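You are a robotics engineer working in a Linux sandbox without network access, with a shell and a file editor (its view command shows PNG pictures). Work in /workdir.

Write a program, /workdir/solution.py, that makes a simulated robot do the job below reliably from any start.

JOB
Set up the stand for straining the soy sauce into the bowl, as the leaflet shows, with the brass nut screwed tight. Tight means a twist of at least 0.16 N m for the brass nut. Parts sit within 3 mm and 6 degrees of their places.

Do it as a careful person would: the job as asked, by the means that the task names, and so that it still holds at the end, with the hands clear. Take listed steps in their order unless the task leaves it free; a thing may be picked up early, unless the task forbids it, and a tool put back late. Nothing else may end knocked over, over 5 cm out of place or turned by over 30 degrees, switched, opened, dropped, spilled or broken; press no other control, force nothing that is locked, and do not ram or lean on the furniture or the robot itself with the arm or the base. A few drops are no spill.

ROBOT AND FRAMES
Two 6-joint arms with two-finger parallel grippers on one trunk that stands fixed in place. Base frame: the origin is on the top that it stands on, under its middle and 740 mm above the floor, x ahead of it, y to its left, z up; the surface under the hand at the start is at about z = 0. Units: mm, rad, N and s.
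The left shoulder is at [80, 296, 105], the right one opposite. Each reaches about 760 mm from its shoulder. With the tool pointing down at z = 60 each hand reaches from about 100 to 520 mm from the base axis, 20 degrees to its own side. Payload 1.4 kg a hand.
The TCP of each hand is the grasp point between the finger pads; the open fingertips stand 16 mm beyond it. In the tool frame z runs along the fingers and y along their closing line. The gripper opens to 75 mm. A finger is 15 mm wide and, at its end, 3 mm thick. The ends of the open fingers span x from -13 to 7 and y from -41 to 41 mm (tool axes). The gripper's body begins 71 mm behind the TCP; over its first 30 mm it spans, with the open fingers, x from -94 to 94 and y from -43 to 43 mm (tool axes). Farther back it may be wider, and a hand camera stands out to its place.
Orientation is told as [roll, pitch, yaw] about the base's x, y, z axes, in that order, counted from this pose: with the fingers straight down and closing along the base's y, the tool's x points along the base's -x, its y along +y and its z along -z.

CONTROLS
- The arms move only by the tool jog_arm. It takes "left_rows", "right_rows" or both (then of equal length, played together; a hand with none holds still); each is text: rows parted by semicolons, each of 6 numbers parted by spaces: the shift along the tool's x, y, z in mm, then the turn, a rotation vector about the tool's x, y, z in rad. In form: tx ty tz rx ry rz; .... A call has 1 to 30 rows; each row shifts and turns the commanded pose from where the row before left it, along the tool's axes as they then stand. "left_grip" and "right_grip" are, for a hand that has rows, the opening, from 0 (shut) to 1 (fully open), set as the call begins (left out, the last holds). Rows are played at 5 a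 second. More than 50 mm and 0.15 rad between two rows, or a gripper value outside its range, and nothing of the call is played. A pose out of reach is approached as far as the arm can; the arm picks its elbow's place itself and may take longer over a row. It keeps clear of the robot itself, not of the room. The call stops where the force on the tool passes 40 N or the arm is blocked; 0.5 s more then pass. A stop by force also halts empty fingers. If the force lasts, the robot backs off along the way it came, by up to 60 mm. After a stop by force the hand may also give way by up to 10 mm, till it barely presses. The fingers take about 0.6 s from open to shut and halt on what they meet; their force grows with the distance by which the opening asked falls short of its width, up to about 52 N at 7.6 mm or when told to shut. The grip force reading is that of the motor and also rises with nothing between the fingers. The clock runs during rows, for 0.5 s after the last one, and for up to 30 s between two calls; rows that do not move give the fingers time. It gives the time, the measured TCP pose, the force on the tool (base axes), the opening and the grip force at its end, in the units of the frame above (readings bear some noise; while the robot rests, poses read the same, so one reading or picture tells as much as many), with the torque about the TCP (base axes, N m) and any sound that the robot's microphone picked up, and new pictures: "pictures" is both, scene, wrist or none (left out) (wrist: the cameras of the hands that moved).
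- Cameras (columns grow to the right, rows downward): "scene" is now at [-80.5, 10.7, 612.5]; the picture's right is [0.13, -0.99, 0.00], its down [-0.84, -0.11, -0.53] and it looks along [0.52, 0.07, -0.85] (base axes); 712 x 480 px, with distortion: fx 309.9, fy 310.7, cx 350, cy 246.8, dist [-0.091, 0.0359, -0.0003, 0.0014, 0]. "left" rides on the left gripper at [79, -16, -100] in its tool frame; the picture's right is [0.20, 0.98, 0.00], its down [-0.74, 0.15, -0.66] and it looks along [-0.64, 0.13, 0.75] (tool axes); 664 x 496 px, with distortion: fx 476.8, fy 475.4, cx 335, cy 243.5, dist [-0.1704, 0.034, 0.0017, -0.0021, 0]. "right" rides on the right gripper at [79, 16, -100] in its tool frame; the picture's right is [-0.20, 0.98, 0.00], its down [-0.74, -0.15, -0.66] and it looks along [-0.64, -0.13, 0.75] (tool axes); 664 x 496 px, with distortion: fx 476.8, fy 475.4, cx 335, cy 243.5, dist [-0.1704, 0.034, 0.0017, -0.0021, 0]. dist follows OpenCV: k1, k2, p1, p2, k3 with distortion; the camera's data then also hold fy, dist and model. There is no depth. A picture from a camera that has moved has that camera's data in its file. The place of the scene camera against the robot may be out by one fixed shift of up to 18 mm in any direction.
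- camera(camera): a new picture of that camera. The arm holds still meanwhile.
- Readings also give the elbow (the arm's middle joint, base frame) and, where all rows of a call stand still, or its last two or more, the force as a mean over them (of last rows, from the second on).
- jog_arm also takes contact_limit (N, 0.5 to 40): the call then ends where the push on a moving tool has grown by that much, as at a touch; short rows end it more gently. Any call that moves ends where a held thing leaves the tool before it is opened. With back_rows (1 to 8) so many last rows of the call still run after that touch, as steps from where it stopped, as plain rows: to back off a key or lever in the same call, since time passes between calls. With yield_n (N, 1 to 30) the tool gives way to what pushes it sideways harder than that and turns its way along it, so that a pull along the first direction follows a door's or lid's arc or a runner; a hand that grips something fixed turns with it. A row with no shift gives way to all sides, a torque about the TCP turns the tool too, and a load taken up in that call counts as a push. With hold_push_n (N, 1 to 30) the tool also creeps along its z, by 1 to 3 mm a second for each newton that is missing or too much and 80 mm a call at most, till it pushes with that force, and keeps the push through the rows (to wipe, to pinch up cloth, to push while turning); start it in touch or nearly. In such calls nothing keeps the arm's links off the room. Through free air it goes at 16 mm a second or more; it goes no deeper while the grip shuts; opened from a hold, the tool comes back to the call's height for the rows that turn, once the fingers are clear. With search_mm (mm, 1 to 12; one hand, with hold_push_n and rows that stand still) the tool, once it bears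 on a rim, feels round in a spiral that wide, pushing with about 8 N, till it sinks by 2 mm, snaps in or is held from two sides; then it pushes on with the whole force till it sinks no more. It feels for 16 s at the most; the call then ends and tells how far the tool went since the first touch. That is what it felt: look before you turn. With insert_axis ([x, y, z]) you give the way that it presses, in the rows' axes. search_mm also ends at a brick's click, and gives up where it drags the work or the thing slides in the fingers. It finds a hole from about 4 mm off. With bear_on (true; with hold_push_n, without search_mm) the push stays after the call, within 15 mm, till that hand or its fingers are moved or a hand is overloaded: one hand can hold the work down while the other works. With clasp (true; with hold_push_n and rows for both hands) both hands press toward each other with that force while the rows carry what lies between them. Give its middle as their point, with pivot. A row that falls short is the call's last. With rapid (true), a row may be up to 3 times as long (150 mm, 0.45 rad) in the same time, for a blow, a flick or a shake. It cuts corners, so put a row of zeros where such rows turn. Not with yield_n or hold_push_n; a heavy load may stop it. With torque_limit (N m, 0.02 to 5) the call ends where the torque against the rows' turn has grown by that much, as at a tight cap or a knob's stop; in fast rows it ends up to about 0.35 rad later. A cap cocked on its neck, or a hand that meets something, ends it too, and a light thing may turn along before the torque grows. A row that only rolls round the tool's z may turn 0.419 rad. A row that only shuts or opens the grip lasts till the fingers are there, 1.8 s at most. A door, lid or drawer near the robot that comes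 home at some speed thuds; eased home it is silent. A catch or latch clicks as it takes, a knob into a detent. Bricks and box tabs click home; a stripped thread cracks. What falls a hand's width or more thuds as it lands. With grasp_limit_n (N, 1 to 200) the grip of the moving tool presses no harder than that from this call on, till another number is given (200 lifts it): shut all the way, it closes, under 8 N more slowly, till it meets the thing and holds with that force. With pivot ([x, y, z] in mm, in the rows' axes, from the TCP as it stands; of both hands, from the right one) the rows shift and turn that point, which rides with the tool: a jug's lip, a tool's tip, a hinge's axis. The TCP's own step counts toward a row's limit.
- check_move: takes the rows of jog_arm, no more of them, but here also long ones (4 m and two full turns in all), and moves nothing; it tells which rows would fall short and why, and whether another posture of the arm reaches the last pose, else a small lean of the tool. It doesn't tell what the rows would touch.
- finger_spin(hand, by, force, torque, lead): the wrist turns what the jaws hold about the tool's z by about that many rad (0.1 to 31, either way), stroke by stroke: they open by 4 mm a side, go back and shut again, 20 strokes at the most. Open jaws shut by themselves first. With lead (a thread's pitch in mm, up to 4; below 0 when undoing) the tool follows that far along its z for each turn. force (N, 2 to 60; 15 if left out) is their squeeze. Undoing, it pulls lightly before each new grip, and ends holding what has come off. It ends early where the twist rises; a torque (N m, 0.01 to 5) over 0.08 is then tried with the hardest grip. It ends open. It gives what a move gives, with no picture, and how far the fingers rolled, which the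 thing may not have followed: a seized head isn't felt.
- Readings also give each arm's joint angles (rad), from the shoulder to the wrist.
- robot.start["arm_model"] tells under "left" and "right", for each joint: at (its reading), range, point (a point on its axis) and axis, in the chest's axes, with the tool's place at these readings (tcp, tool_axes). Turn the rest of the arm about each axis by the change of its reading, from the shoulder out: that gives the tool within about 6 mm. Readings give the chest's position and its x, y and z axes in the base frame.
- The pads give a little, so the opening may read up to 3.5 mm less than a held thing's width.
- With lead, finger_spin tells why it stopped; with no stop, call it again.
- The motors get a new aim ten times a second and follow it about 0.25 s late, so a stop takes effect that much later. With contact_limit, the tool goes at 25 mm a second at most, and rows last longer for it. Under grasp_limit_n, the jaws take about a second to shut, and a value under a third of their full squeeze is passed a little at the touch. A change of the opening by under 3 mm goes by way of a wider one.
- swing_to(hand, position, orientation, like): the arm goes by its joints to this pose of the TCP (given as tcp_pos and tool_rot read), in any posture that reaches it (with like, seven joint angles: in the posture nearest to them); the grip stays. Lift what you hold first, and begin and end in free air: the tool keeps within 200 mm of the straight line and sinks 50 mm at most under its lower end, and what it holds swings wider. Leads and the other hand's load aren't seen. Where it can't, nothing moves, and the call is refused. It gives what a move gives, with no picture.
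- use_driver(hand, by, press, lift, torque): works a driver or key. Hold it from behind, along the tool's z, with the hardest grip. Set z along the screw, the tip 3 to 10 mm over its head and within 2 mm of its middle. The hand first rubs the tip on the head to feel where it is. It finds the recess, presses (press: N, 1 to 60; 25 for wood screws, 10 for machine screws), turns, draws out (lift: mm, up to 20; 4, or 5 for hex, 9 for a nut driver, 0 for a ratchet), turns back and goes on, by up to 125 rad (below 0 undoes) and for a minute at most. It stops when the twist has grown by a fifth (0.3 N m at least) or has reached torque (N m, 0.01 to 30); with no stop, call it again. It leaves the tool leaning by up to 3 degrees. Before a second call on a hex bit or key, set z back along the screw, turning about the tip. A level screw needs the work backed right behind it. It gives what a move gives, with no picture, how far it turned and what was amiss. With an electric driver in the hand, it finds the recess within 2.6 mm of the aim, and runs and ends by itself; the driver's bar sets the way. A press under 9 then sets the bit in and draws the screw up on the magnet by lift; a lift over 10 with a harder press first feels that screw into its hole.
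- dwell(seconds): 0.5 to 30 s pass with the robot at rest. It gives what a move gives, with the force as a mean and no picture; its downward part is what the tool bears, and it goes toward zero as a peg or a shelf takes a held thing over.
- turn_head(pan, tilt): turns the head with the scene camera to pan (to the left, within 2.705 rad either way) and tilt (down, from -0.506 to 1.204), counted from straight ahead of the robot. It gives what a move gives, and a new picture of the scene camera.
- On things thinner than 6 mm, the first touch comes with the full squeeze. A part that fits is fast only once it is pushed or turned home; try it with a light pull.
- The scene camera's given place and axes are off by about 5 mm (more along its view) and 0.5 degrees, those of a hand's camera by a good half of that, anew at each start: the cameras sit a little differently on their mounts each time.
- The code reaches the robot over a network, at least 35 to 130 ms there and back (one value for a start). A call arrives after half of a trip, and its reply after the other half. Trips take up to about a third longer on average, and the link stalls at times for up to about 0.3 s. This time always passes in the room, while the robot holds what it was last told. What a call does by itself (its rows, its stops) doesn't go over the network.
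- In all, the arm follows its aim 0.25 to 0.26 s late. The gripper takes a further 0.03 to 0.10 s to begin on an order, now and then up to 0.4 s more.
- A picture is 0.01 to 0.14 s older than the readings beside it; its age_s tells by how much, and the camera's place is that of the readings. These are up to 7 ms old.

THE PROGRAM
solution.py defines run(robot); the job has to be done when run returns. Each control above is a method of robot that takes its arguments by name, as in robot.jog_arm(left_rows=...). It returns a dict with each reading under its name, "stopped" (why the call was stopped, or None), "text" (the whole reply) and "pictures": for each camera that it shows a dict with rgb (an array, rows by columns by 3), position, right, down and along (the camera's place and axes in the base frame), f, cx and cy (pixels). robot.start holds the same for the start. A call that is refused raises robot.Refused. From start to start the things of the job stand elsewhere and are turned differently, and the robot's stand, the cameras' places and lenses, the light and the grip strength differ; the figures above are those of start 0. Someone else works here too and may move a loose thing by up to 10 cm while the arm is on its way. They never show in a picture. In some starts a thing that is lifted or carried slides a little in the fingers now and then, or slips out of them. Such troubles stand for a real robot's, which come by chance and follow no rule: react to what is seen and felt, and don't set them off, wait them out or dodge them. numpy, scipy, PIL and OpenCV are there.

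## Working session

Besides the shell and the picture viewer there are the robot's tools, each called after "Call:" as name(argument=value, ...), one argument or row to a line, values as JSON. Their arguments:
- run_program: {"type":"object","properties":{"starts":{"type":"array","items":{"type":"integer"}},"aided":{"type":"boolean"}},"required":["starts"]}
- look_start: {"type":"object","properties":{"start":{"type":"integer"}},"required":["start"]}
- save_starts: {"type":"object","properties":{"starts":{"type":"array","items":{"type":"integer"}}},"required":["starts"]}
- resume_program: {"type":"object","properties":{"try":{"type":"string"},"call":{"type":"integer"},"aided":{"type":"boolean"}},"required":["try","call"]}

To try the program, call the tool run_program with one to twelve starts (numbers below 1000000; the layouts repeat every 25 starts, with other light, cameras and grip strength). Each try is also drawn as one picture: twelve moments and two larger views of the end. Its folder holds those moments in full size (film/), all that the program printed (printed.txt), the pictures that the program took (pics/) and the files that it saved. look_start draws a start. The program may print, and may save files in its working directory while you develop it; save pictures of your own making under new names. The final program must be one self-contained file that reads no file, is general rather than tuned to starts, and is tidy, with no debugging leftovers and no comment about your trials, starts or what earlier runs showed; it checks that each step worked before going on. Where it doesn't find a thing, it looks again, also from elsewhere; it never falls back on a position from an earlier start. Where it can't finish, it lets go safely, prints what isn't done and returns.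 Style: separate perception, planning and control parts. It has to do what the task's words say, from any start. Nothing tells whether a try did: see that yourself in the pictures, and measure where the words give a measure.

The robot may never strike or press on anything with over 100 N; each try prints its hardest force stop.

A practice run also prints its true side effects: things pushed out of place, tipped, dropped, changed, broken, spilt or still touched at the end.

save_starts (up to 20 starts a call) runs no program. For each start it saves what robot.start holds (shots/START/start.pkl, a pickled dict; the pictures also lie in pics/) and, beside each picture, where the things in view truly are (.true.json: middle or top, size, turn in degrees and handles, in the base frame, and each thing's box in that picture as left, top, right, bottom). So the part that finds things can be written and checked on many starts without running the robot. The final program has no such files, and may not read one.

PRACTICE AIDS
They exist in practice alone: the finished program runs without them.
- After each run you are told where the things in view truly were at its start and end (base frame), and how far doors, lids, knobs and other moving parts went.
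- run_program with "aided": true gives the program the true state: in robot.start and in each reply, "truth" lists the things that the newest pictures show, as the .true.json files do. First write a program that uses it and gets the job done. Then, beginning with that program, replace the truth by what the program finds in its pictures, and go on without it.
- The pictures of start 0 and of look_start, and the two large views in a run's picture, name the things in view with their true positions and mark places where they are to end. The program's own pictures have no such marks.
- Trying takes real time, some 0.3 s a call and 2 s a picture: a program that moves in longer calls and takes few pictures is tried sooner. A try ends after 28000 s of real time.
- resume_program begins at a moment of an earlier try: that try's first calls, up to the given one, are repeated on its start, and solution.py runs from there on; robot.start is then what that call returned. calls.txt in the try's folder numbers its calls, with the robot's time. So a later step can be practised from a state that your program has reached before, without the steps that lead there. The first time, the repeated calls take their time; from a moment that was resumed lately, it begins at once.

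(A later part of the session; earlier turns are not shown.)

```bash
cd /workdir && ls -la . dev runs && cat dev/basic.py
```

```text
.:
total 44
drwxr-xr-x  8 agent agent 4096 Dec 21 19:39 .
drwxr-xr-x 22 root  root  4096 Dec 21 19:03 ..
drwxr-xr-x  2 agent agent 4096 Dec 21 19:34 dev
drwxr-xr-x  2 agent agent 4096 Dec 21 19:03 pics
drwxr-xr-x 10 agent agent 4096 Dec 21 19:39 runs
drwxr-xr-x 26 agent agent 4096 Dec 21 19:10 shots
-rw-r--r--  1 agent agent 6144 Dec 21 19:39 solution.py
drwxr-xr-x  3 agent agent 4096 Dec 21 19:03 start0
drwxr-xr-x  2 agent agent 4096 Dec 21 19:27 view

dev:
total 104
drwxr-xr-x 2 agent agent  4096 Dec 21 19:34 .
drwxr-xr-x 8 agent agent  4096 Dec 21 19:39 ..
-rw-r--r-- 1 agent agent  3481 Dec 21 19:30 ba.py
-rw-r--r-- 1 agent agent 13316 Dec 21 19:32 ba0.pkl
-rw-r--r-- 1 agent agent 30757 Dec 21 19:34 ba1.pkl
-rw-r--r-- 1 agent agent  4803 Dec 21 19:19 basic.py
-rw-r--r-- 1 agent agent  1379 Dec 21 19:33 err.py
-rw-r--r-- 1 agent agent  2829 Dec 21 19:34 err2.py
-rw-r--r-- 1 agent agent   830 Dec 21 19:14 k0.py
-rw-r--r-- 1 agent agent   435 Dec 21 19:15 leaf.py
-rw-r--r-- 1 agent agent  1159 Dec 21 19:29 load0.py
-rw-r--r-- 1 agent agent   619 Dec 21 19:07 mont.py
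-rw-r--r-- 1 agent agent  2409 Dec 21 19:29 shapes.py
-rw-r--r-- 1 agent agent  7553 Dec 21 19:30 vis.py

runs:
total 40
drwxr-xr-x 10 agent agent 4096 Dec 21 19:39 .
drwxr-xr-x  8 agent agent 4096 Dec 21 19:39 ..
drwxr-xr-x  3 agent agent 4096 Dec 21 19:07 002_start1
drwxr-xr-x  4 agent agent 4096 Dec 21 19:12 004_start0
drwxr-xr-x  4 agent agent 4096 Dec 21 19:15 005_start0
drwxr-xr-x  4 agent agent 4096 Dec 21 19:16 006_start0
drwxr-xr-x  4 agent agent 4096 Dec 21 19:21 007_start0
drwxr-xr-x  4 agent agent 4096 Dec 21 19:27 008_start0
drwxr-xr-x  4 agent agent 4096 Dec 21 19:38 009_start0
drwxr-xr-x  4 agent agent 4096 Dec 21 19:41 010_start0
import numpy as np, cv2, pickle, time
from scipy.spatial.transform import Rotation as Rot
np.set_printoptions(precision=3,suppress=True,linewidth=170)
R0=np.diag([-1.,1,-1])
T0=np.array([[0,0,1.],[0,1,0],[-1,0,0]])
def rx(a): c,s=np.cos(a),np.sin(a); return np.array([[1,0,0],[0,c,-s],[0,s,c]])
def ry(a): c,s=np.cos(a),np.sin(a); return np.array([[c,0,s],[0,1,0],[-s,0,c]])
def rz(a): c,s=np.cos(a),np.sin(a); return np.array([[c,-s,0],[s,c,0],[0,0,1]])
def rpy2R(r): return Rot.from_euler('xyz',r).as_matrix()@R0
def R2rpy(R): return Rot.from_matrix(R@R0.T).as_euler('xyz')
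def rv2R(v): return Rot.from_rotvec(v).as_matrix()
def R2rv(R): return Rot.from_matrix(R).as_rotvec()
SG={'left':1,'right':-1}
LO=np.array([-2.58,-1.535,0.035,-1.535,-1.535,-2.059]); HI=np.array([2.58,2.059,3.054,1.535,1.535,2.059])
def canon(side,q):
    s=SG[side]; return np.array([-s*q[0],q[1],q[3],q[4],s*(q[5]-np.pi/2),-s*q[6]])
def fk(side,a,full=False):
    p0=np.array([60,300*SG[side],105.]); R1=rz(a[0]); p1=p0+R1@[20,0,0]
    R2=R1@ry(a[1]); p2=p1+R2@[0,0,264]
    R3=R2@ry(a[2]-np.pi/2); p3=p2+R3@[245,0,60]
    R4=R3@ry(a[3]); p4=p3+R4@[74,0,0]
    R5=R4@rz(a[4]); R6=R5@rx(a[5]); R=R6@T0
    p=p4+R@[44,0,166.3]
    if full: return p,R,[p0,p1,p2,p3,p4,p4],[R1[:,2],R1[:,1],R1[:,1],R1[:,1],R4[:,2],R5[:,0]]
    return p,R
def ik(side,p,R):
    w=np.asarray(p)-R@[44,0,166.3]-[60,300*SG[side],105]
    yaw=np.arctan2(w[1],w[0]); M=rz(-yaw)@R@T0.T
    b=np.arcsin(np.clip(M[1,0],-1,1)); pitch=np.arctan2(-M[2,0],M[0,0]); c=np.arctan2(-M[1,2],M[1,1])
    r=np.hypot(w[0],w[1])-20-74*np.cos(pitch); z=w[2]+74*np.sin(pitch)
    L1,L2=264,np.hypot(245,60); d=np.hypot(r,z)
    k=(d*d-L1*L1-L2*L2)/(2*L1*L2)
    if abs(k)>1: return None
    e=np.arccos(k); q2=np.arctan2(r,z)-np.arctan2(L2*np.sin(e),L1+L2*np.cos(e)); q4=e+np.arctan2(60,245)
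    return np.array([yaw,q2,q4,pitch-(q2+q4-np.pi/2),b,c])
def margin(a): return -9 if a is None else min((a-LO).min(),(HI-a).min())
def tool(az,tilt,roll=0): return rz(az)@ry(-tilt)@R0@rz(roll)
LOG=[]
class Hand:
    def __init__(s,robot,side):
        s.r=robot; s.side=side; s.last=robot.start
        s.p,s.R=s.meas()
    def meas(s):
        return np.array(s.last[s.side+'_tcp_pos'],float),rpy2R(s.last[s.side+'_tool_rot'])
    def q(s): return canon(s.side,s.last[s.side+'_joint angles'])
    def play(s,poses,grip=None,**kw):
        for i in range(0,len(poses),30):
            rows=[]
            for p,R in poses[i:i+30]:
                rows.append(np.r_[s.R.T@(p-s.p),R2rv(s.R.T@R)]); s.p,s.R=p,R
            a={s.side+'_rows':';'.join(' '.join(f'{v:.5f}' for v in r) for r in rows)}
            if grip is not None: a[s.side+'_grip']=grip
            k=dict(kw)
            if i+30<len(poses): k.pop('pictures',None)
            s.last=s.r.jog_arm(**a,**k)
        LOG.append(dict(side=s.side,cmd=(s.p,s.R),rep=s.last))
        return s.last
    def show(s):
        m,Rm=s.meas()
        print(s.side,'cmd',np.round(s.p,1),'err',np.round(m-s.p,1),'dq',np.round(1000*(s.q()-ik(s.side,s.p,s.R))),'F',s.last[s.side+'_force'],s.last['stopped'],'t',s.last['t'])
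    def go(s,p,R=None,grip=None,step=30,hold=0,**kw):
        if R is None: R=s.R
        p=np.array(p,float); rv=R2rv(s.R.T@R)
        n=int(max(1,np.ceil(np.linalg.norm(p-s.p)/step),np.ceil(np.linalg.norm(rv)/0.12)))
        poses=[(s.p+(p-s.p)*k/n,s.R@rv2R(rv*k/n)) for k in range(1,n+1)]
        for P in poses: assert margin(ik(s.side,*P))>0,(P,ik(s.side,*P))
        s.play(poses+poses[-1:]*hold,grip,**kw); s.show(); return s.last
    def goq(s,a,grip=None,hold=0,**kw):
        a0=ik(s.side,s.p,s.R); assert margin(a)>0,a
        n=1
        while True:
            poses=[fk(s.side,a0+(a-a0)*k/n) for k in range(n+1)]
            if all(np.linalg.norm(A[0]-B[0])<35 and np.linalg.norm(R2rv(A[1].T@B[1]))<0.13 for A,B in zip(poses,poses[1:])): break
            n+=1
        s.play(poses[1:]+poses[-1:]*hold,grip,**kw); s.show(); return s.last
    def goj(s,p,R,**kw): return s.goq(ik(s.side,np.array(p,float),R),**kw)
def dump(name='log.pkl'): pickle.dump(LOG,open(name,'wb'))
def camtool(start,side):
    p=start['pictures'][side]; R=rpy2R(start[side+'_tool_rot'])
    C=np.array([p['right'],p['down'],p['along']]).T
    U,_,Vt=np.linalg.svd(R.T@C)
    return R.T@(p['position']-np.array(start[side+'_tcp_pos'])),U@Vt
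def lookat(ct,target,dist,az,el,roll,off=(0,-0.22)):
    d=np.array([np.cos(el)*np.cos(az),np.cos(el)*np.sin(az),-np.sin(el)])
    r=np.array([-np.sin(az),np.cos(az),0]); C=np.array([r,np.cross(d,r),d]).T@rz(roll)@rx(off[1])@ry(-off[0])
    pc=np.asarray(target)-dist*d; R=C@ct[1].T
    return pc-R@ct[0],R
HP=np.array([[0,41,16],[0,-41,16],[0,0,16],[0,60,-40],[0,-60,-40],[100,40,-90],[100,-40,-90],[-94,45,-80],[-94,-45,-80],[0,70,-80],[0,-70,-80],[110,0,-120],[-44,0,-160]])
```

```bash
cd /workdir && cat dev/vis.py dev/shapes.py
```

```text
from basic import *
def T(R=None,p=(0,0,0)):
    M=np.eye(4); M[:3,3]=p
    if R is not None: M[:3,:3]=R
    return M
def inv(M): return T(M[:3,:3].T,-M[:3,:3].T@M[:3,3])
def app(M,X): return np.asarray(X,float)@M[:3,:3].T+M[:3,3]
def exp6(v): return T(rv2R(v[3:]),v[:3])
def log6(M): return np.r_[M[:3,3],R2rv(M[:3,:3])]
def lathe(profile,n=48,scale=(1,1),at=(0,0,0),R=None):
    """profile: closed counter-clockwise (r,z) loop"""
    P=np.array(profile,float); a=(np.arange(n)+.5)*2*np.pi/n
    k=np.sqrt(2) if n==4 else 1
    V=np.stack([np.outer(P[:,0],np.cos(a))*k*scale[0],np.outer(P[:,0],np.sin(a))*k*scale[1],np.repeat(P[:,1:],n,1)],-1).reshape(-1,3)
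    m=len(P); idx=np.arange(m*n).reshape(m,n)
    for i in range(m):
        if P[i,0]==0: idx[i]=idx[i,0]
    A,B,C,D=idx,np.roll(idx,-1,1),np.roll(idx,(-1,-1),(0,1)),np.roll(idx,-1,0)
    F=np.r_[np.stack([A,B,C],-1).reshape(-1,3),np.stack([A,C,D],-1).reshape(-1,3)]
    F=F[(F[:,0]!=F[:,1])&(F[:,1]!=F[:,2])&(F[:,0]!=F[:,2])]
    if R is not None: V=V@R.T
    return V+at,F
def box(lo,hi):
    lo,hi=np.array(lo,float),np.array(hi,float); c=(lo+hi)/2; h=(hi-lo)/2
    return lathe([(0,lo[2]),(1,lo[2]),(1,hi[2]),(0,hi[2])],4,h[:2],(c[0],c[1],0))
def rod(a,b,r):
    a,b=np.array(a,float),np.array(b,float); z=(b-a)/np.linalg.norm(b-a); x=np.cross([0,0,1],z); x/=np.linalg.norm(x)
    L=np.linalg.norm(b-a)
    return lathe([(0,0),(r,0),(r,L),(0,L)],16,at=a,R=np.array([x,np.cross(z,x),z]).T)
class Mesh:
    def __init__(s,pieces):
        off=np.cumsum([0]+[len(p[0]) for p in pieces])
        s.V=np.vstack([p[0] for p in pieces]); s.F=np.vstack([p[1]+o for p,o in zip(pieces,off)])
        t=s.V[s.F]; n=np.cross(t[:,1]-t[:,0],t[:,2]-t[:,0]); s.N=n/np.maximum(np.linalg.norm(n,axis=1,keepdims=True),1e-12)
        e=np.sort(np.stack([s.F,np.roll(s.F,-1,1)],-1).reshape(-1,2),1); o=np.lexsort(e.T)
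        E=e[o[::2]]; adj=(o//3).reshape(-1,2); c=(s.N[adj[:,0]]*s.N[adj[:,1]]).sum(1)
        k=c<0.99999; s.E,s.adj,s.crease=E[k],adj[k],c[k]<0.85
    def front(s,eye): return ((eye-s.V[s.F[:,0]])*s.N).sum(1)>0
    def hides(s,M,X,eps=0.4):
        """M: mesh in camera, X camera points"""
        t=app(M,s.V)[s.F[s.front(inv(M)[:3,3])]].astype(np.float32)
        if not len(t) or not len(X): return np.zeros(len(X),bool)
        c=np.cross(np.roll(t,-1,1),np.roll(t,-2,1)); det=(c[:,0]*t[:,0]).sum(1)
        ok=np.abs(det)>1e-3; c=c[ok]/det[ok,None,None]
        X=X.astype(np.float32); l=[X@c[:,i].T for i in range(3)]
        return ((np.minimum(np.minimum(l[0],l[1]),l[2])>=0)&(l[0]+l[1]+l[2]>1+eps/np.linalg.norm(X,axis=1)[:,None])).any(1)
    def samples(s,M,f,step=5):
        fr=s.front(inv(M)[:3,3])[s.adj]; sel=np.flatnonzero((fr[:,0]!=fr[:,1])|(s.crease&fr[:,0]))
        C=app(M,s.V)[s.E[sel]]; z=np.maximum(C[...,2].mean(1),30)
        d=C[:,1]-C[:,0]; m=C.mean(1); m/=np.linalg.norm(m,axis=1,keepdims=True)
        L=np.linalg.norm(np.cross(d,m),axis=1)*f/z/step
        cum=np.cumsum(L); u=np.arange(.5,cum[-1]); k=np.searchsorted(cum,u)
        return sel[k],1-(cum[k]-u)/L[k]
    def points(s,e,t,V=None):
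        V=s.V if V is None else V
        a,b=V[s.E[e,0]],V[s.E[e,1]]; return a+(b-a)*t[:,None],(b-a)/np.linalg.norm(b-a,axis=1,keepdims=True)
class View:
    def __init__(s,p,mask=None):
        s.rgb=p['rgb']; s.f=np.array([p['f'],p['fy']]); s.c=np.array([p['cx'],p['cy']]); s.dist=np.array(p['dist'])
        U,_,Vt=np.linalg.svd(np.array([p['right'],p['down'],p['along']]).T); s.nom=T(U@Vt,p['position']); s.T=s.nom.copy()
        s.mask=mask; s.img=np.sqrt(cv2.GaussianBlur(s.rgb.astype(np.float32),(0,0),0.7)+8)*16
    def px(s,X):
        x=X[...,:2]/np.maximum(X[...,2:],1e-3); r=np.minimum((x*x).sum(-1,keepdims=True),2.2); k1,k2,p1,p2,k3=s.dist
        xy=x[...,:1]*x[...,1:]
        return (x*(1+r*(k1+r*(k2+r*k3)))+2*xy*[p1,p2]+(r+2*x*x)*[p2,p1])*s.f+s.c
    def ray(s,uv):
        K=np.array([[s.f[0],0,s.c[0]],[0,s.f[1],s.c[1]],[0,0,1]])
        x=cv2.undistortPointsIter(np.array(uv,float).reshape(-1,1,2),K,s.dist,None,None,(3,30,1e-6))[:,0]
        return np.c_[x,np.ones(len(x))]
    def inside(s,X,b=4):
        u=s.px(X); h,w=s.rgb.shape[:2]
        ok=(X[:,2]>20)&(np.hypot(X[:,0],X[:,1])<1.48*X[:,2])&(u>b).all(1)&(u<[w-1-b,h-1-b]).all(1)
        if s.mask is not None:
            i=np.flatnonzero(ok); ok[i]=~s.mask[u[i,1].round().astype(int),u[i,0].round().astype(int)]
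        return ok
    def normals(s,X,D):
        u=s.px(X); t=s.px(X+0.1*D)-u; t/=np.maximum(np.linalg.norm(t,axis=1,keepdims=True),1e-9)
        return u,np.c_[t[:,1],-t[:,0]]
    def response(s,u,n,R,ds=0.5):
        d=np.arange(-R-1,R+1+ds/2,ds); t=np.c_[-n[:,1],n[:,0]]
        G=(u[:,None,None]+d[None,None,:,None]*n[:,None,None]+np.array([-1.5,0,1.5])[None,:,None,None]*t[:,None,None]).astype(np.float32)
        I=cv2.remap(s.img,G.reshape(-1,len(d),2),None,cv2.INTER_CUBIC,borderMode=cv2.BORDER_REPLICATE).reshape(len(u),3,len(d),3)
        m=I.mean(1); g=np.linalg.norm(m[:,2:]-m[:,:-2],axis=2)/(2*ds)
        gt=np.linalg.norm(I[:,2,1:-1]-I[:,0,1:-1],axis=2)/3
        return d[1:-1],g,gt
    def edges(s,u,n,R,K=4):
        """K best edge candidates: offsets, strengths"""
        d,g,gt=s.response(u,n,R)
        a,b,c=g[:,:-2],g[:,1:-1],g[:,2:]
        pk=(b>=a)&(b>c); off=d[1:-1]+(d[1]-d[0])*.5*(a-c)/np.minimum(a-2*b+c,-1e-6)*pk
        st=np.maximum(b-2*gt[:,1:-1]-0.8,0)*pk
        st=st/(st+4)
        o=np.argsort(-st,1)[:,:K]
        return np.take_along_axis(off,o,1),np.take_along_axis(st,o,1)
def visible(view,mesh,M,others=(),step=5):
    e,t=mesh.samples(M,view.f[0],step); P,D=mesh.points(e,t); X=app(M,P); ok=view.inside(X)
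    for m,Mo in [(mesh,M)]+list(others):
        i=np.flatnonzero(ok); ok[i]=~m.hides(Mo,X[i])
    return e[ok],t[ok]
def soft(off,st,pred,sig,out=0.12):
    w=st*np.exp(-.5*((off-pred[:,None])/sig)**2); W=w.sum(1)
    return (w*off).sum(1)/(W+1e-9),W/(W+out)
def draw(view,bodies,scale=1,step=3):
    im=cv2.resize(view.rgb[...,::-1],None,fx=scale,fy=scale,interpolation=cv2.INTER_CUBIC); C=inv(view.T)
    for i,(m,M) in enumerate(bodies):
        e,t=visible(view,m,C@M,[(a,C@b) for j,(a,b) in enumerate(bodies) if j!=i],step)
        for u in (view.px(app(C@M,m.points(e,t)[0]))+.5)*scale-.5:
            cv2.circle(im,(int(u[0]*16),int(u[1]*16)),10,(255,0,255),-1,cv2.LINE_AA,4)
    return im
def orient_maps(view,blur=2.5):
    if not hasattr(view,'maps'):
        gx=cv2.Sobel(view.img,cv2.CV_32F,1,0)/8; gy=cv2.Sobel(view.img,cv2.CV_32F,0,1)/8
        a,b,c=(gx*gx).sum(2),(gx*gy).sum(2),(gy*gy).sum(2)
        mag=np.sqrt(a+c); st=np.maximum(mag-0.8,0); st=st/(st+4); ang=.5*np.arctan2(2*b,a-c)
        if view.mask is not None: st[view.mask]=0
        view.maps=[]
        for k in range(8):
            m=(st*np.cos(ang-k*np.pi/8)**16).astype(np.float32)
            m=cv2.GaussianBlur(cv2.dilate(m,np.ones((5,5))),(0,0),blur); view.maps.append(m-cv2.GaussianBlur(m,(0,0),12))
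    return view.maps
def shifts(view,u,n,R,top=3):
    maps=[np.pad(m,R+1) for m in orient_maps(view)]; k=np.round(np.arctan2(n[:,1],n[:,0])/(np.pi/8)).astype(int)%8
    S=np.zeros((2*R+1,2*R+1),np.float32)
    for (x,y),j in zip(u.round().astype(int)+1,k): S+=maps[j][y:y+2*R+1,x:x+2*R+1]
    pk=np.argwhere((S==cv2.dilate(S,np.ones((9,9))))); pk=pk[np.argsort(-S[pk[:,0],pk[:,1]])[:top]]
    return pk[:,::-1]-R
def jac_cam(view,X,n):
    """d(normal offset)/d(twist applied to camera-frame points)"""
    u=view.px(X); g=np.stack([((view.px(X+e*0.01)-u)*n).sum(1)*100 for e in np.eye(3)],1)
    return np.c_[g,np.cross(X,g)]
from vis import *
D0=dict(bh=20,sx=75,so=15,sh=59,si=8,sc=9.5,scz=57,rx=-25,ro=39,ri=35,rh=23,
 p0=7.5,p1=11,pz1=39,pz2=82,p2=7,pz3=190,pz4=193,p4=5,pr=4,pl=210,
 ao=13,ai=7.6,ah=44,al=105,aro=33,ari=26,at=6,ab=8,
 ko=12,ki=7.5,kh=20,
 nr=15,nb=7,nz=6,nh=17,ni=4.2,
 fr=29,fi=26.5,fh=78,fz1=62,fr1=25,fz2=58,fs=5,fz3=30,fl=66,fli=23,
 gr=25,gi=21,gh=3,gs=3,gk=7,gz=19,gt=31,
 cr=29,ci=26.5,ch=45,cz=28,cb=25,cz2=25,cl=32,cli=23,
 br=25,bi=22.5,bt=34,
 wr=48,wi=45,wh=42,wf=32,wr1=42,wz1=12,wr2=46.5,wz2=30,wb=30,wbz=5,
 hx=85,hy=85,ho=13,hh=34,jx=65,jy=-85,jo=11,ji=6,jh=32,bdh=8,bdw=130,bl=105,bw=75)
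def tube(o,i,z0,z1,n=48,at=(0,0,0)): return lathe([(i,z0),(o,z0),(o,z1),(i,z1)],n,at=at)
def build(name,d):
    g=type('g',(),d)
    if name=='base': return [box((-g.bl,-g.bw,0),(g.bl,g.bw,g.bh)),lathe([(g.si,g.bh),(g.so,g.bh),(g.so,g.sh),(g.sc,g.sh),(g.si,g.scz)],4,at=(g.sx,0,0)),tube(g.ro,g.ri,g.bh,g.rh,at=(g.rx,0,0))]
    if name=='post': return [lathe([(0,0),(g.p0,0),(g.p0,g.pz1),(g.p1,g.pz1),(g.p1,g.pz2),(g.p2,g.pz2),(g.p2,g.pz3),(g.p4,g.pz4),(0,g.pz4)],4),lathe([(0,g.pz4),(g.pr,g.pz4),(g.pr,g.pl-1),(g.pr-1,g.pl),(0,g.pl)],24)]
    if name=='arm': return [tube(g.ao,g.ai,0,g.ah,4),tube(g.aro,g.ari,0,g.at,at=(-g.al,0,0)),box((-g.al+g.aro-2,-g.ab,0),(-g.ao+1,g.ab,g.at-.01))]
    if name=='spacer': return [tube(g.ko,g.ki,0,g.kh,4)]
    if name=='nut': return [lathe([(g.ni,0),(g.nb,0),(g.nb,g.nz),(g.nr,g.nz),(g.nr,g.nh),(g.ni,g.nh)],32)]
    if name=='funnel': return [lathe([(3,0),(g.fs,0),(g.fs,g.fz3),(g.fr1,g.fz2),(g.fr,g.fz1),(g.fr,g.fh),(g.fi,g.fh),(g.fi,g.fl),(g.fli,g.fl),(g.fli,g.fz2),(3,g.fz3)])]
    if name=='disc': return [lathe([(0,0),(g.gr,0),(g.gr,g.gh),(g.gi,g.gh),(g.gi,g.gh-1),(g.gs,g.gh-1),(g.gs,g.gz),(g.gk,g.gz),(g.gk,g.gt),(0,g.gt)])]
    if name=='cup': return [lathe([(0,0),(g.cb,0),(g.cb,g.cz2),(g.cr,g.cz),(g.cr,g.ch),(g.ci,g.ch),(g.ci,g.cl),(g.cli,g.cl),(g.cli,3),(0,3)])]
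    if name=='basket': return [lathe([(0,0),(g.br,0),(g.br,g.bt),(g.bi,g.bt),(g.bi,3),(0,3)])]
    if name=='bowl': return [lathe([(0,0),(g.wf,0),(g.wr1,g.wz1),(g.wr2,g.wz2),(g.wr,g.wh),(g.wi,g.wh),(g.wr2-3,g.wz2),(g.wr1-3,g.wz1+1),(g.wb,g.wbz),(0,g.wbz)])]
    if name=='green': return [box((-g.bdw,-g.bdw,0),(g.bdw,g.bdw,g.bdh)),tube(g.ho,8,g.bdh,g.hh,4,at=(g.hx,-g.hy,0))]
    if name=='blue': return [box((-g.bdw,-g.bdw,0),(g.bdw,g.bdw,g.bdh)),tube(g.jo,g.ji,g.bdh,g.jh,at=(g.jx,-g.jy,0))]
```

```bash
cd /workdir && cat dev/ba.py dev/err2.py dev/load0.py dev/mont.py; cat solution.py | tail -60
```

```text
from load0 import *
def gather(v,B,step=6):
    C=inv(v.T); out=[]
    for i,(m,M) in enumerate(B):
        e,t=visible(v,m,C@M,[(a,C@b) for j,(a,b) in enumerate(B) if j!=i],step); out.append((e,t))
    return out
def worldpts(B,S):
    P,Dd=zip(*[(app(M,m.points(*s)[0]),m.points(*s)[1]@M[:3,:3].T) for (m,M),s in zip(B,S)]); return np.vstack(P),np.vstack(Dd)
PR=np.diag(1/np.array([8,8,8,.05,.05,.05])**2)
def refine(v,P,Dw,Tc,sigs=(6,6,4,4,3,2,2,1.5,1,1)):
    for sg in sigs:
        C=inv(Tc); X=app(C,P); ok=v.inside(X); X=X[ok]; u,n=v.normals(X,Dw[ok]@C[:3,:3].T)
        if len(X)<10: return Tc,0
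        off,st=v.edges(u,n,int(2.5*sg+2)); J=jac_cam(v,X,n); x=np.zeros(6); e0=log6(C@v.nom)
        for it in range(3):
            r,w=soft(off,st,J@x,sg); w=w/(sg*3)**2
            x=np.linalg.solve(J.T@(J*w[:,None])+PR,J.T@(w*r)-PR@e0)
        Tc=inv(exp6(x)@C)
    return Tc,soft(off,st,J@x,1.2)[1].sum()
def locate(v,B):
    S=gather(v,B); P,Dw=worldpts(B,S); C=inv(v.T); u,n=v.normals(app(C,P),Dw@C[:3,:3].T); best=[]
    for s in shifts(v,u,n,60,4):
        best.append(refine(v,P,Dw,v.T@T(rv2R([s[1]/v.f[0],-s[0]/v.f[0],0]))))
    v.T=max(best,key=lambda b:b[1])[0]
    P,Dw=worldpts(B,gather(v,B)); v.T,sc=refine(v,P,Dw,v.T,(3,2,1.5,1,1)); return sc/len(P)
def bundle(V,W,D,sigs,fixed=('base',),freeD=None):
    names=[n for n,_ in W]; poses=[M for _,M in W]; keys=[k for k in D if k not in('bl','bw','bdw')] if freeD is None else freeD
    Dst=dict(D)
    for sg in sigs:
        ms={n:Mesh(build(n,D)) for n in set(names)}; B=[(ms[n],M) for n,M in zip(names,poses)]
        dV={n:{} for n in ms}
        for n in ms:
            for j,k in enumerate(keys):
                d=np.vstack([p[0] for p in build(n,{**D,k:D[k]+1e-3})])-ms[n].V
                if np.abs(d).max()>0: dV[n][j]=d*1e3
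        nd=len(keys); no=len(B); N=nd+6*no+6*len(V); data=[]
        for iv,v in enumerate(V):
            C=inv(v.T)
            for io,((m,M),(e,t)) in enumerate(zip(B,gather(v,B,4))):
                if len(e)<3: continue
                P,Dd=m.points(e,t); CM=C@M; X=app(CM,P); u,n=v.normals(X,Dd@CM[:3,:3].T); Jc=jac_cam(v,X,n); g=Jc[:,:3]@CM[:3,:3]
                dv=dV[names[io]]; a,b=m.E[e].T
                Jd=[((d[a]*(1-t[:,None])+d[b]*t[:,None])*g).sum(1) for d in dv.values()]
                J=np.column_stack(Jd+[g,np.cross(P,g),Jc]); idx=np.r_[list(dv),nd+6*io+np.arange(6),nd+6*no+6*iv+np.arange(6)].astype(int)
                data.append((J,idx,*v.edges(u,n,int(2.5*sg+2))))
        pw=np.r_[np.ones(nd)/3**2,np.concatenate([[1e6]*6 if n in fixed else [.1,.1,1e2 if n in('green','blue','spacer','basket','bowl') else 1,1e6,1e6,100] for n in names]),np.tile(np.diag(PR),len(V))]
        e0=np.r_[[D[k]-Dst[k] for k in keys],np.zeros(6*no),np.concatenate([log6(inv(v.T)@v.nom) for v in V])]
        x=np.zeros(N)
        for it in range(4):
            H=np.diag(pw); b=-pw*e0; tot=cnt=0
            for J,idx,off,st in data:
                r,w=soft(off,st,J@x[idx],sg); tot+=w.sum(); cnt+=len(w); w=w/(sg*2)**2
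                H[np.ix_(idx,idx)]+=J.T@(J*w[:,None]); b[idx]+=J.T@(w*r)
            x=np.linalg.solve(H,b)
        for j,k in enumerate(keys): D[k]+=x[j]
        poses=[M@exp6(x[nd+6*i:nd+6*i+6]) for i,M in enumerate(poses)]
        Cv=np.linalg.inv(H)
        for i,v in enumerate(V):
            o=nd+6*no+6*i; v.T=inv(exp6(x[o:o+6])@inv(v.T)); v.cov=Cv[o:o+6,o:o+6]
        print(sg,tot/cnt,flush=True)
    return list(zip(names,poses)),D
from ba import *
def chain(side,a):
    p0=np.array([60,300*SG[side],105.]); R1=rz(a[0]); p1=p0+R1@[20,0,0]
    R2=R1@ry(a[1]); p2=p1+R2@[0,0,264]
    R3=R2@ry(a[2]-np.pi/2); p3=p2+R3@[245,0,60]
    R4=R3@ry(a[3]); p4=p3+R4@[74,0,0]
    R5=R4@rz(a[4]); R6=R5@rx(a[5])
    P=[p0,p1,p2,p3,p4,p4]; R=[R1,R2,R3,R4,R5,R6]; A=[R1[:,2],R1[:,1],R1[:,1],R1[:,1],R4[:,2],R5[:,0]]
    com=[p0,p1+R2@[0,0,132],p2+R3@[122,0,55],p3+R4@[55,0,50],p4+R5@[35,0,0],p4+R6@[85,0,-5]]; m=[.1,1.47,.98,.47,.36,.6]
    Mo=[sum(np.cross(com[k]-P[j],[0,0,-9.81*m[k]]) for k in range(j,6))/1000 for j in range(6)]
    return P,R,A,Mo
def feats(v):
    P,R,A,Mo=chain(v.side,v.q); c=v.nom[:3,3]; Rc=v.nom[:3,:3]; F={}
    rot=lambda a,p: np.r_[Rc.T@np.cross(a,c-p),Rc.T@a]; tr=lambda a: np.r_[Rc.T@a,0,0,0]
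    for k in range(3):
        F['bt',k]=tr(np.eye(3)[k]); F['br',k]=rot(np.eye(3)[k],P[0]); F['ct',k]=np.eye(6)[k]; F['cr',k]=np.eye(6)[3+k]
    for j in range(6):
        s=rot(A[j],P[j]); tau=Mo[j]@A[j]
        F['off',j]=s; F['cmp',j]=s*tau; F['sg',j]=s*np.tanh(tau/0.05); F['lag',j]=s*np.clip((v.q-v.qc)[j]/0.012,-1,1)
        F['gain',j]=s*v.q[j]; F['sin',j]=s*np.sin(v.q[j]); F['cos',j]=s*np.cos(v.q[j]); F['sin2',j]=s*np.sin(2*v.q[j]); F['cos2',j]=s*np.cos(2*v.q[j])
        F['bend',j]=rot(Mo[j]-tau*A[j],P[j])
        for k in range(3): F['lr',j,k]=rot(R[j][:,k],P[j]); F['lt',j,k]=tr(R[j][:,k])
    return F
SD=dict(bt=3,br=.02,ct=2,cr=.005,off=.04,cmp=.01,sg=.005,lag=.005,gain=.01,sin=.01,cos=.01,sin2=.005,cos2=.005,bend=.005,lr=.01,lt=1)
def fitm(V,groups,show=False):
    Fs=[feats(v) for v in V]; keys=[k for k in Fs[0] if k[0] in groups]
    X=[np.array([F[k] for k in keys]).T for F in Fs]; y=[log6(inv(v.nom)@v.T) for v in V]
    Wt=[np.linalg.inv(v.cov+np.diag([.5]*3+[.002]*3)**2) for v in V]
    H=np.diag([SD[k[0]]**-2. for k in keys])+sum(x.T@w@x for x,w in zip(X,Wt)); b=sum(x.T@w@t for x,w,t in zip(X,Wt,y)); s=np.linalg.solve(H,b)
    loo=np.array([t-x@np.linalg.solve(H-x.T@w@x,b-x.T@w@t) for x,w,t in zip(X,Wt,y)])
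    ev=-.5*(sum(t@w@t for t,w in zip(y,Wt))-b@s)-.5*np.linalg.slogdet(H)[1]-sum(np.log(SD[k[0]]) for k in keys)
    print(' '.join(groups),'loo',np.median(abs(loo),0)*1.48*[1,1,1,1e3,1e3,1e3],'ev',round(ev,1))
    if show:
        for g in groups: print('   ',g,np.array([x for k,x in zip(keys,s) if k[0]==g])*(1 if g in('bt','ct','lt') else 1000))
if __name__=='__main__':
    np.set_printoptions(precision=1)
    V=loadviews('../runs/008_start0/log.pkl')
    Ts,W,D,C=pickle.load(open('ba1.pkl','rb'))
    for v,t,c in zip(V,Ts,C): v.T=t; v.cov=c
    for s in SG:
        U=[v for v in V if v.side==s]; b=['bt','br','ct','cr','off']
        fitm(U,b,True)
        for g in (['cmp'],['sg'],['lag'],['gain'],['sin','cos'],['sin2','cos2'],['bend'],['lr'],['lt']): fitm(U,b+g)
        fitm(U,list(SD),True)
from shapes import *
from mont import mont
def loadviews(path):
    L=pickle.load(open(path,'rb')); V=[]
    for e in L:
        if isinstance(e.get('target'),tuple):
            v=View(e['rep']['pictures'][e['side']]); v.e=e; v.side=e['side']; v.q=canon(v.side,e['rep'][v.side+'_joint angles']); v.qc=ik(v.side,*e['cmd']); V.append(v)
    for s in SG:
        st=np.array([v.rgb.max(2) for v in V if v.side==s])
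        if not len(st): continue
        m=np.percentile(st,85,axis=0)<125
        m=cv2.morphologyEx(m.astype(np.uint8),cv2.MORPH_OPEN,np.ones((3,3)))
        n,lab=cv2.connectedComponents(m); m=np.isin(lab,[l for l in np.unique(lab[-1]) if l])
        m=cv2.dilate(m.astype(np.uint8),np.ones((11,11)))>0
        for v in V:
            if v.side==s: v.mask=m
    return V
def Y(d,p): return T(rz(np.radians(d)),p)
W0=[('base',Y(0,(360,70,0))),('green',Y(0,(365,320,0))),('blue',Y(0,(365,-180,0))),('post',Y(0,(450,235,8))),('arm',Y(0,(425,315,8))),('spacer',Y(20,(496,170,0))),('nut',Y(0,(240,325,8))),
 ('funnel',Y(0,(465,-66,8))),('disc',Y(0,(451,-296,8))),('cup',Y(0,(280,-144.5,8))),('basket',Y(0,(240,-355,0))),('bowl',Y(0,(133,-111,0)))]
import sys,cv2,numpy as np
def mont(files,out,cols=2,scale=1.0):
    ims=[cv2.imread(f) if isinstance(f,str) else f for f in files]
    ims=[cv2.resize(i,None,fx=scale,fy=scale,interpolation=cv2.INTER_AREA if scale<1 else cv2.INTER_CUBIC) for i in ims]
    h=max(i.shape[0] for i in ims); w=max(i.shape[1] for i in ims)
    rows=(len(ims)+cols-1)//cols
    M=np.zeros((rows*h,cols*w,3),np.uint8)
    for k,i in enumerate(ims):
        M[k//cols*h:k//cols*h+i.shape[0],k%cols*w:k%cols*w+i.shape[1]]=i
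    cv2.imwrite(out,M)
if __name__=='__main__':
    mont(sys.argv[4:],sys.argv[1],int(sys.argv[2]),float(sys.argv[3]))
    def show(s):
        m,Rm=s.meas()
        print(s.side,'cmd',np.round(s.p,1),'err',np.round(m-s.p,1),'dq',np.round(1000*(s.q()-ik(s.side,s.p,s.R))),'F',s.last[s.side+'_force'],s.last['stopped'],'t',s.last['t'])
    def go(s,p,R=None,grip=None,step=30,hold=0,**kw):
        if R is None: R=s.R
        p=np.array(p,float); rv=R2rv(s.R.T@R)
        n=int(max(1,np.ceil(np.linalg.norm(p-s.p)/step),np.ceil(np.linalg.norm(rv)/0.12)))
        poses=[(s.p+(p-s.p)*k/n,s.R@rv2R(rv*k/n)) for k in range(1,n+1)]
        for P in poses: assert margin(ik(s.side,*P))>0,(P,ik(s.side,*P))
        s.play(poses+poses[-1:]*hold,grip,**kw); return s.last
    def goq(s,a,grip=None,hold=0,**kw):
        a0=ik(s.side,s.p,s.R); assert margin(a)>0,a
        n=1
        while True:
            poses=[fk(s.side,a0+(a-a0)*k/n) for k in range(n+1)]
            if all(np.linalg.norm(A[0]-B[0])<35 and np.linalg.norm(R2rv(A[1].T@B[1]))<0.13 for A,B in zip(poses,poses[1:])): break
            n+=1
        s.play(poses[1:]+poses[-1:]*hold,grip,**kw); return s.last
    def goj(s,p,R,**kw): return s.goq(ik(s.side,np.array(p,float),R),**kw)
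def dump(name='log.pkl'): pickle.dump(LOG,open(name,'wb'))
def camtool(start,side):
    p=start['pictures'][side]; R=rpy2R(start[side+'_tool_rot'])
    C=np.array([p['right'],p['down'],p['along']]).T
    U,_,Vt=np.linalg.svd(R.T@C)
    return R.T@(p['position']-np.array(start[side+'_tcp_pos'])),U@Vt
def lookat(ct,target,dist,az,el,roll,off=(0,-0.22)):
    d=np.array([np.cos(el)*np.cos(az),np.cos(el)*np.sin(az),-np.sin(el)])
    r=np.array([-np.sin(az),np.cos(az),0]); C=np.array([r,np.cross(d,r),d]).T@rz(roll)@rx(off[1])@ry(-off[0])
    pc=np.asarray(target)-dist*d; R=C@ct[1].T
    return pc-R@ct[0],R
HP=np.array([[0,41,16],[0,-41,16],[0,0,16],[0,60,-40],[0,-60,-40],[100,40,-90],[100,-40,-90],[-94,45,-80],[-94,-45,-80],[0,70,-80],[0,-70,-80],[110,0,-120],[-44,0,-160]])
def run(robot):
    try: run2(robot)
    finally: dump()
def run2(robot):
    H={s:Hand(robot,s) for s in SG}
    H['left'].go([300,221,148]); H['left'].goj([250,400,250],tool(0.3,0.6))
    H['right'].goj([380,-295,230],tool(0,0.5))
    H['left'].goj([330,330,400],tool(0,1.3)); H['right'].goj([330,-400,400],tool(0,1.3))
    for s in SG:
        for g in (1,0.75,0.5,0.25,0):
            h=H[s]; h.go(h.p,grip=g,hold=5,pictures='wrist'); LOG[-1]['finger']=g
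    h=H['right']; h.goj([400,-200,260],tool(0.3,0.8),grip=1)
    h.goj([430,-30,250],tool(0.6,0.7))
    a=ik('right',h.p,h.R)
    for d in [4]*12+[-4]*22+[8]*6+[-2]*22+[20,20,-20,-20,-20,20,20,20]:
        a=a+d/1000*np.array([1,1,-1,1,1,1]); h.play([fk('right',a)]); LOG[-1]['step']=d
    for k in range(3): h.play([fk('right',a)]*3); LOG[-1]['step']=0

    H['left'].goj([250,400,250],tool(0.3,0.6))
    for i,R in enumerate((tool(0,0.3,0),tool(0,0.3,1.2),tool(0,0.3,-1.57))):
        h.goj([300,-90,180],R,hold=2)
        for g in (1,0):
            h.go(h.p,grip=g,hold=4)
            for z in (150,):
                ct=camtool(robot.start,'left')
                for roll in (0,0.3,-0.3,0.6,-0.6,1,-1):
                    a=ik('left',*lookat(ct,[300,-90,215],300,-1.5,0.1,roll))
                    if margin(a)>0.03: H['left'].goq(a,pictures='wrist',hold=2); LOG[-1]['hand']=g;break
    dump()
```

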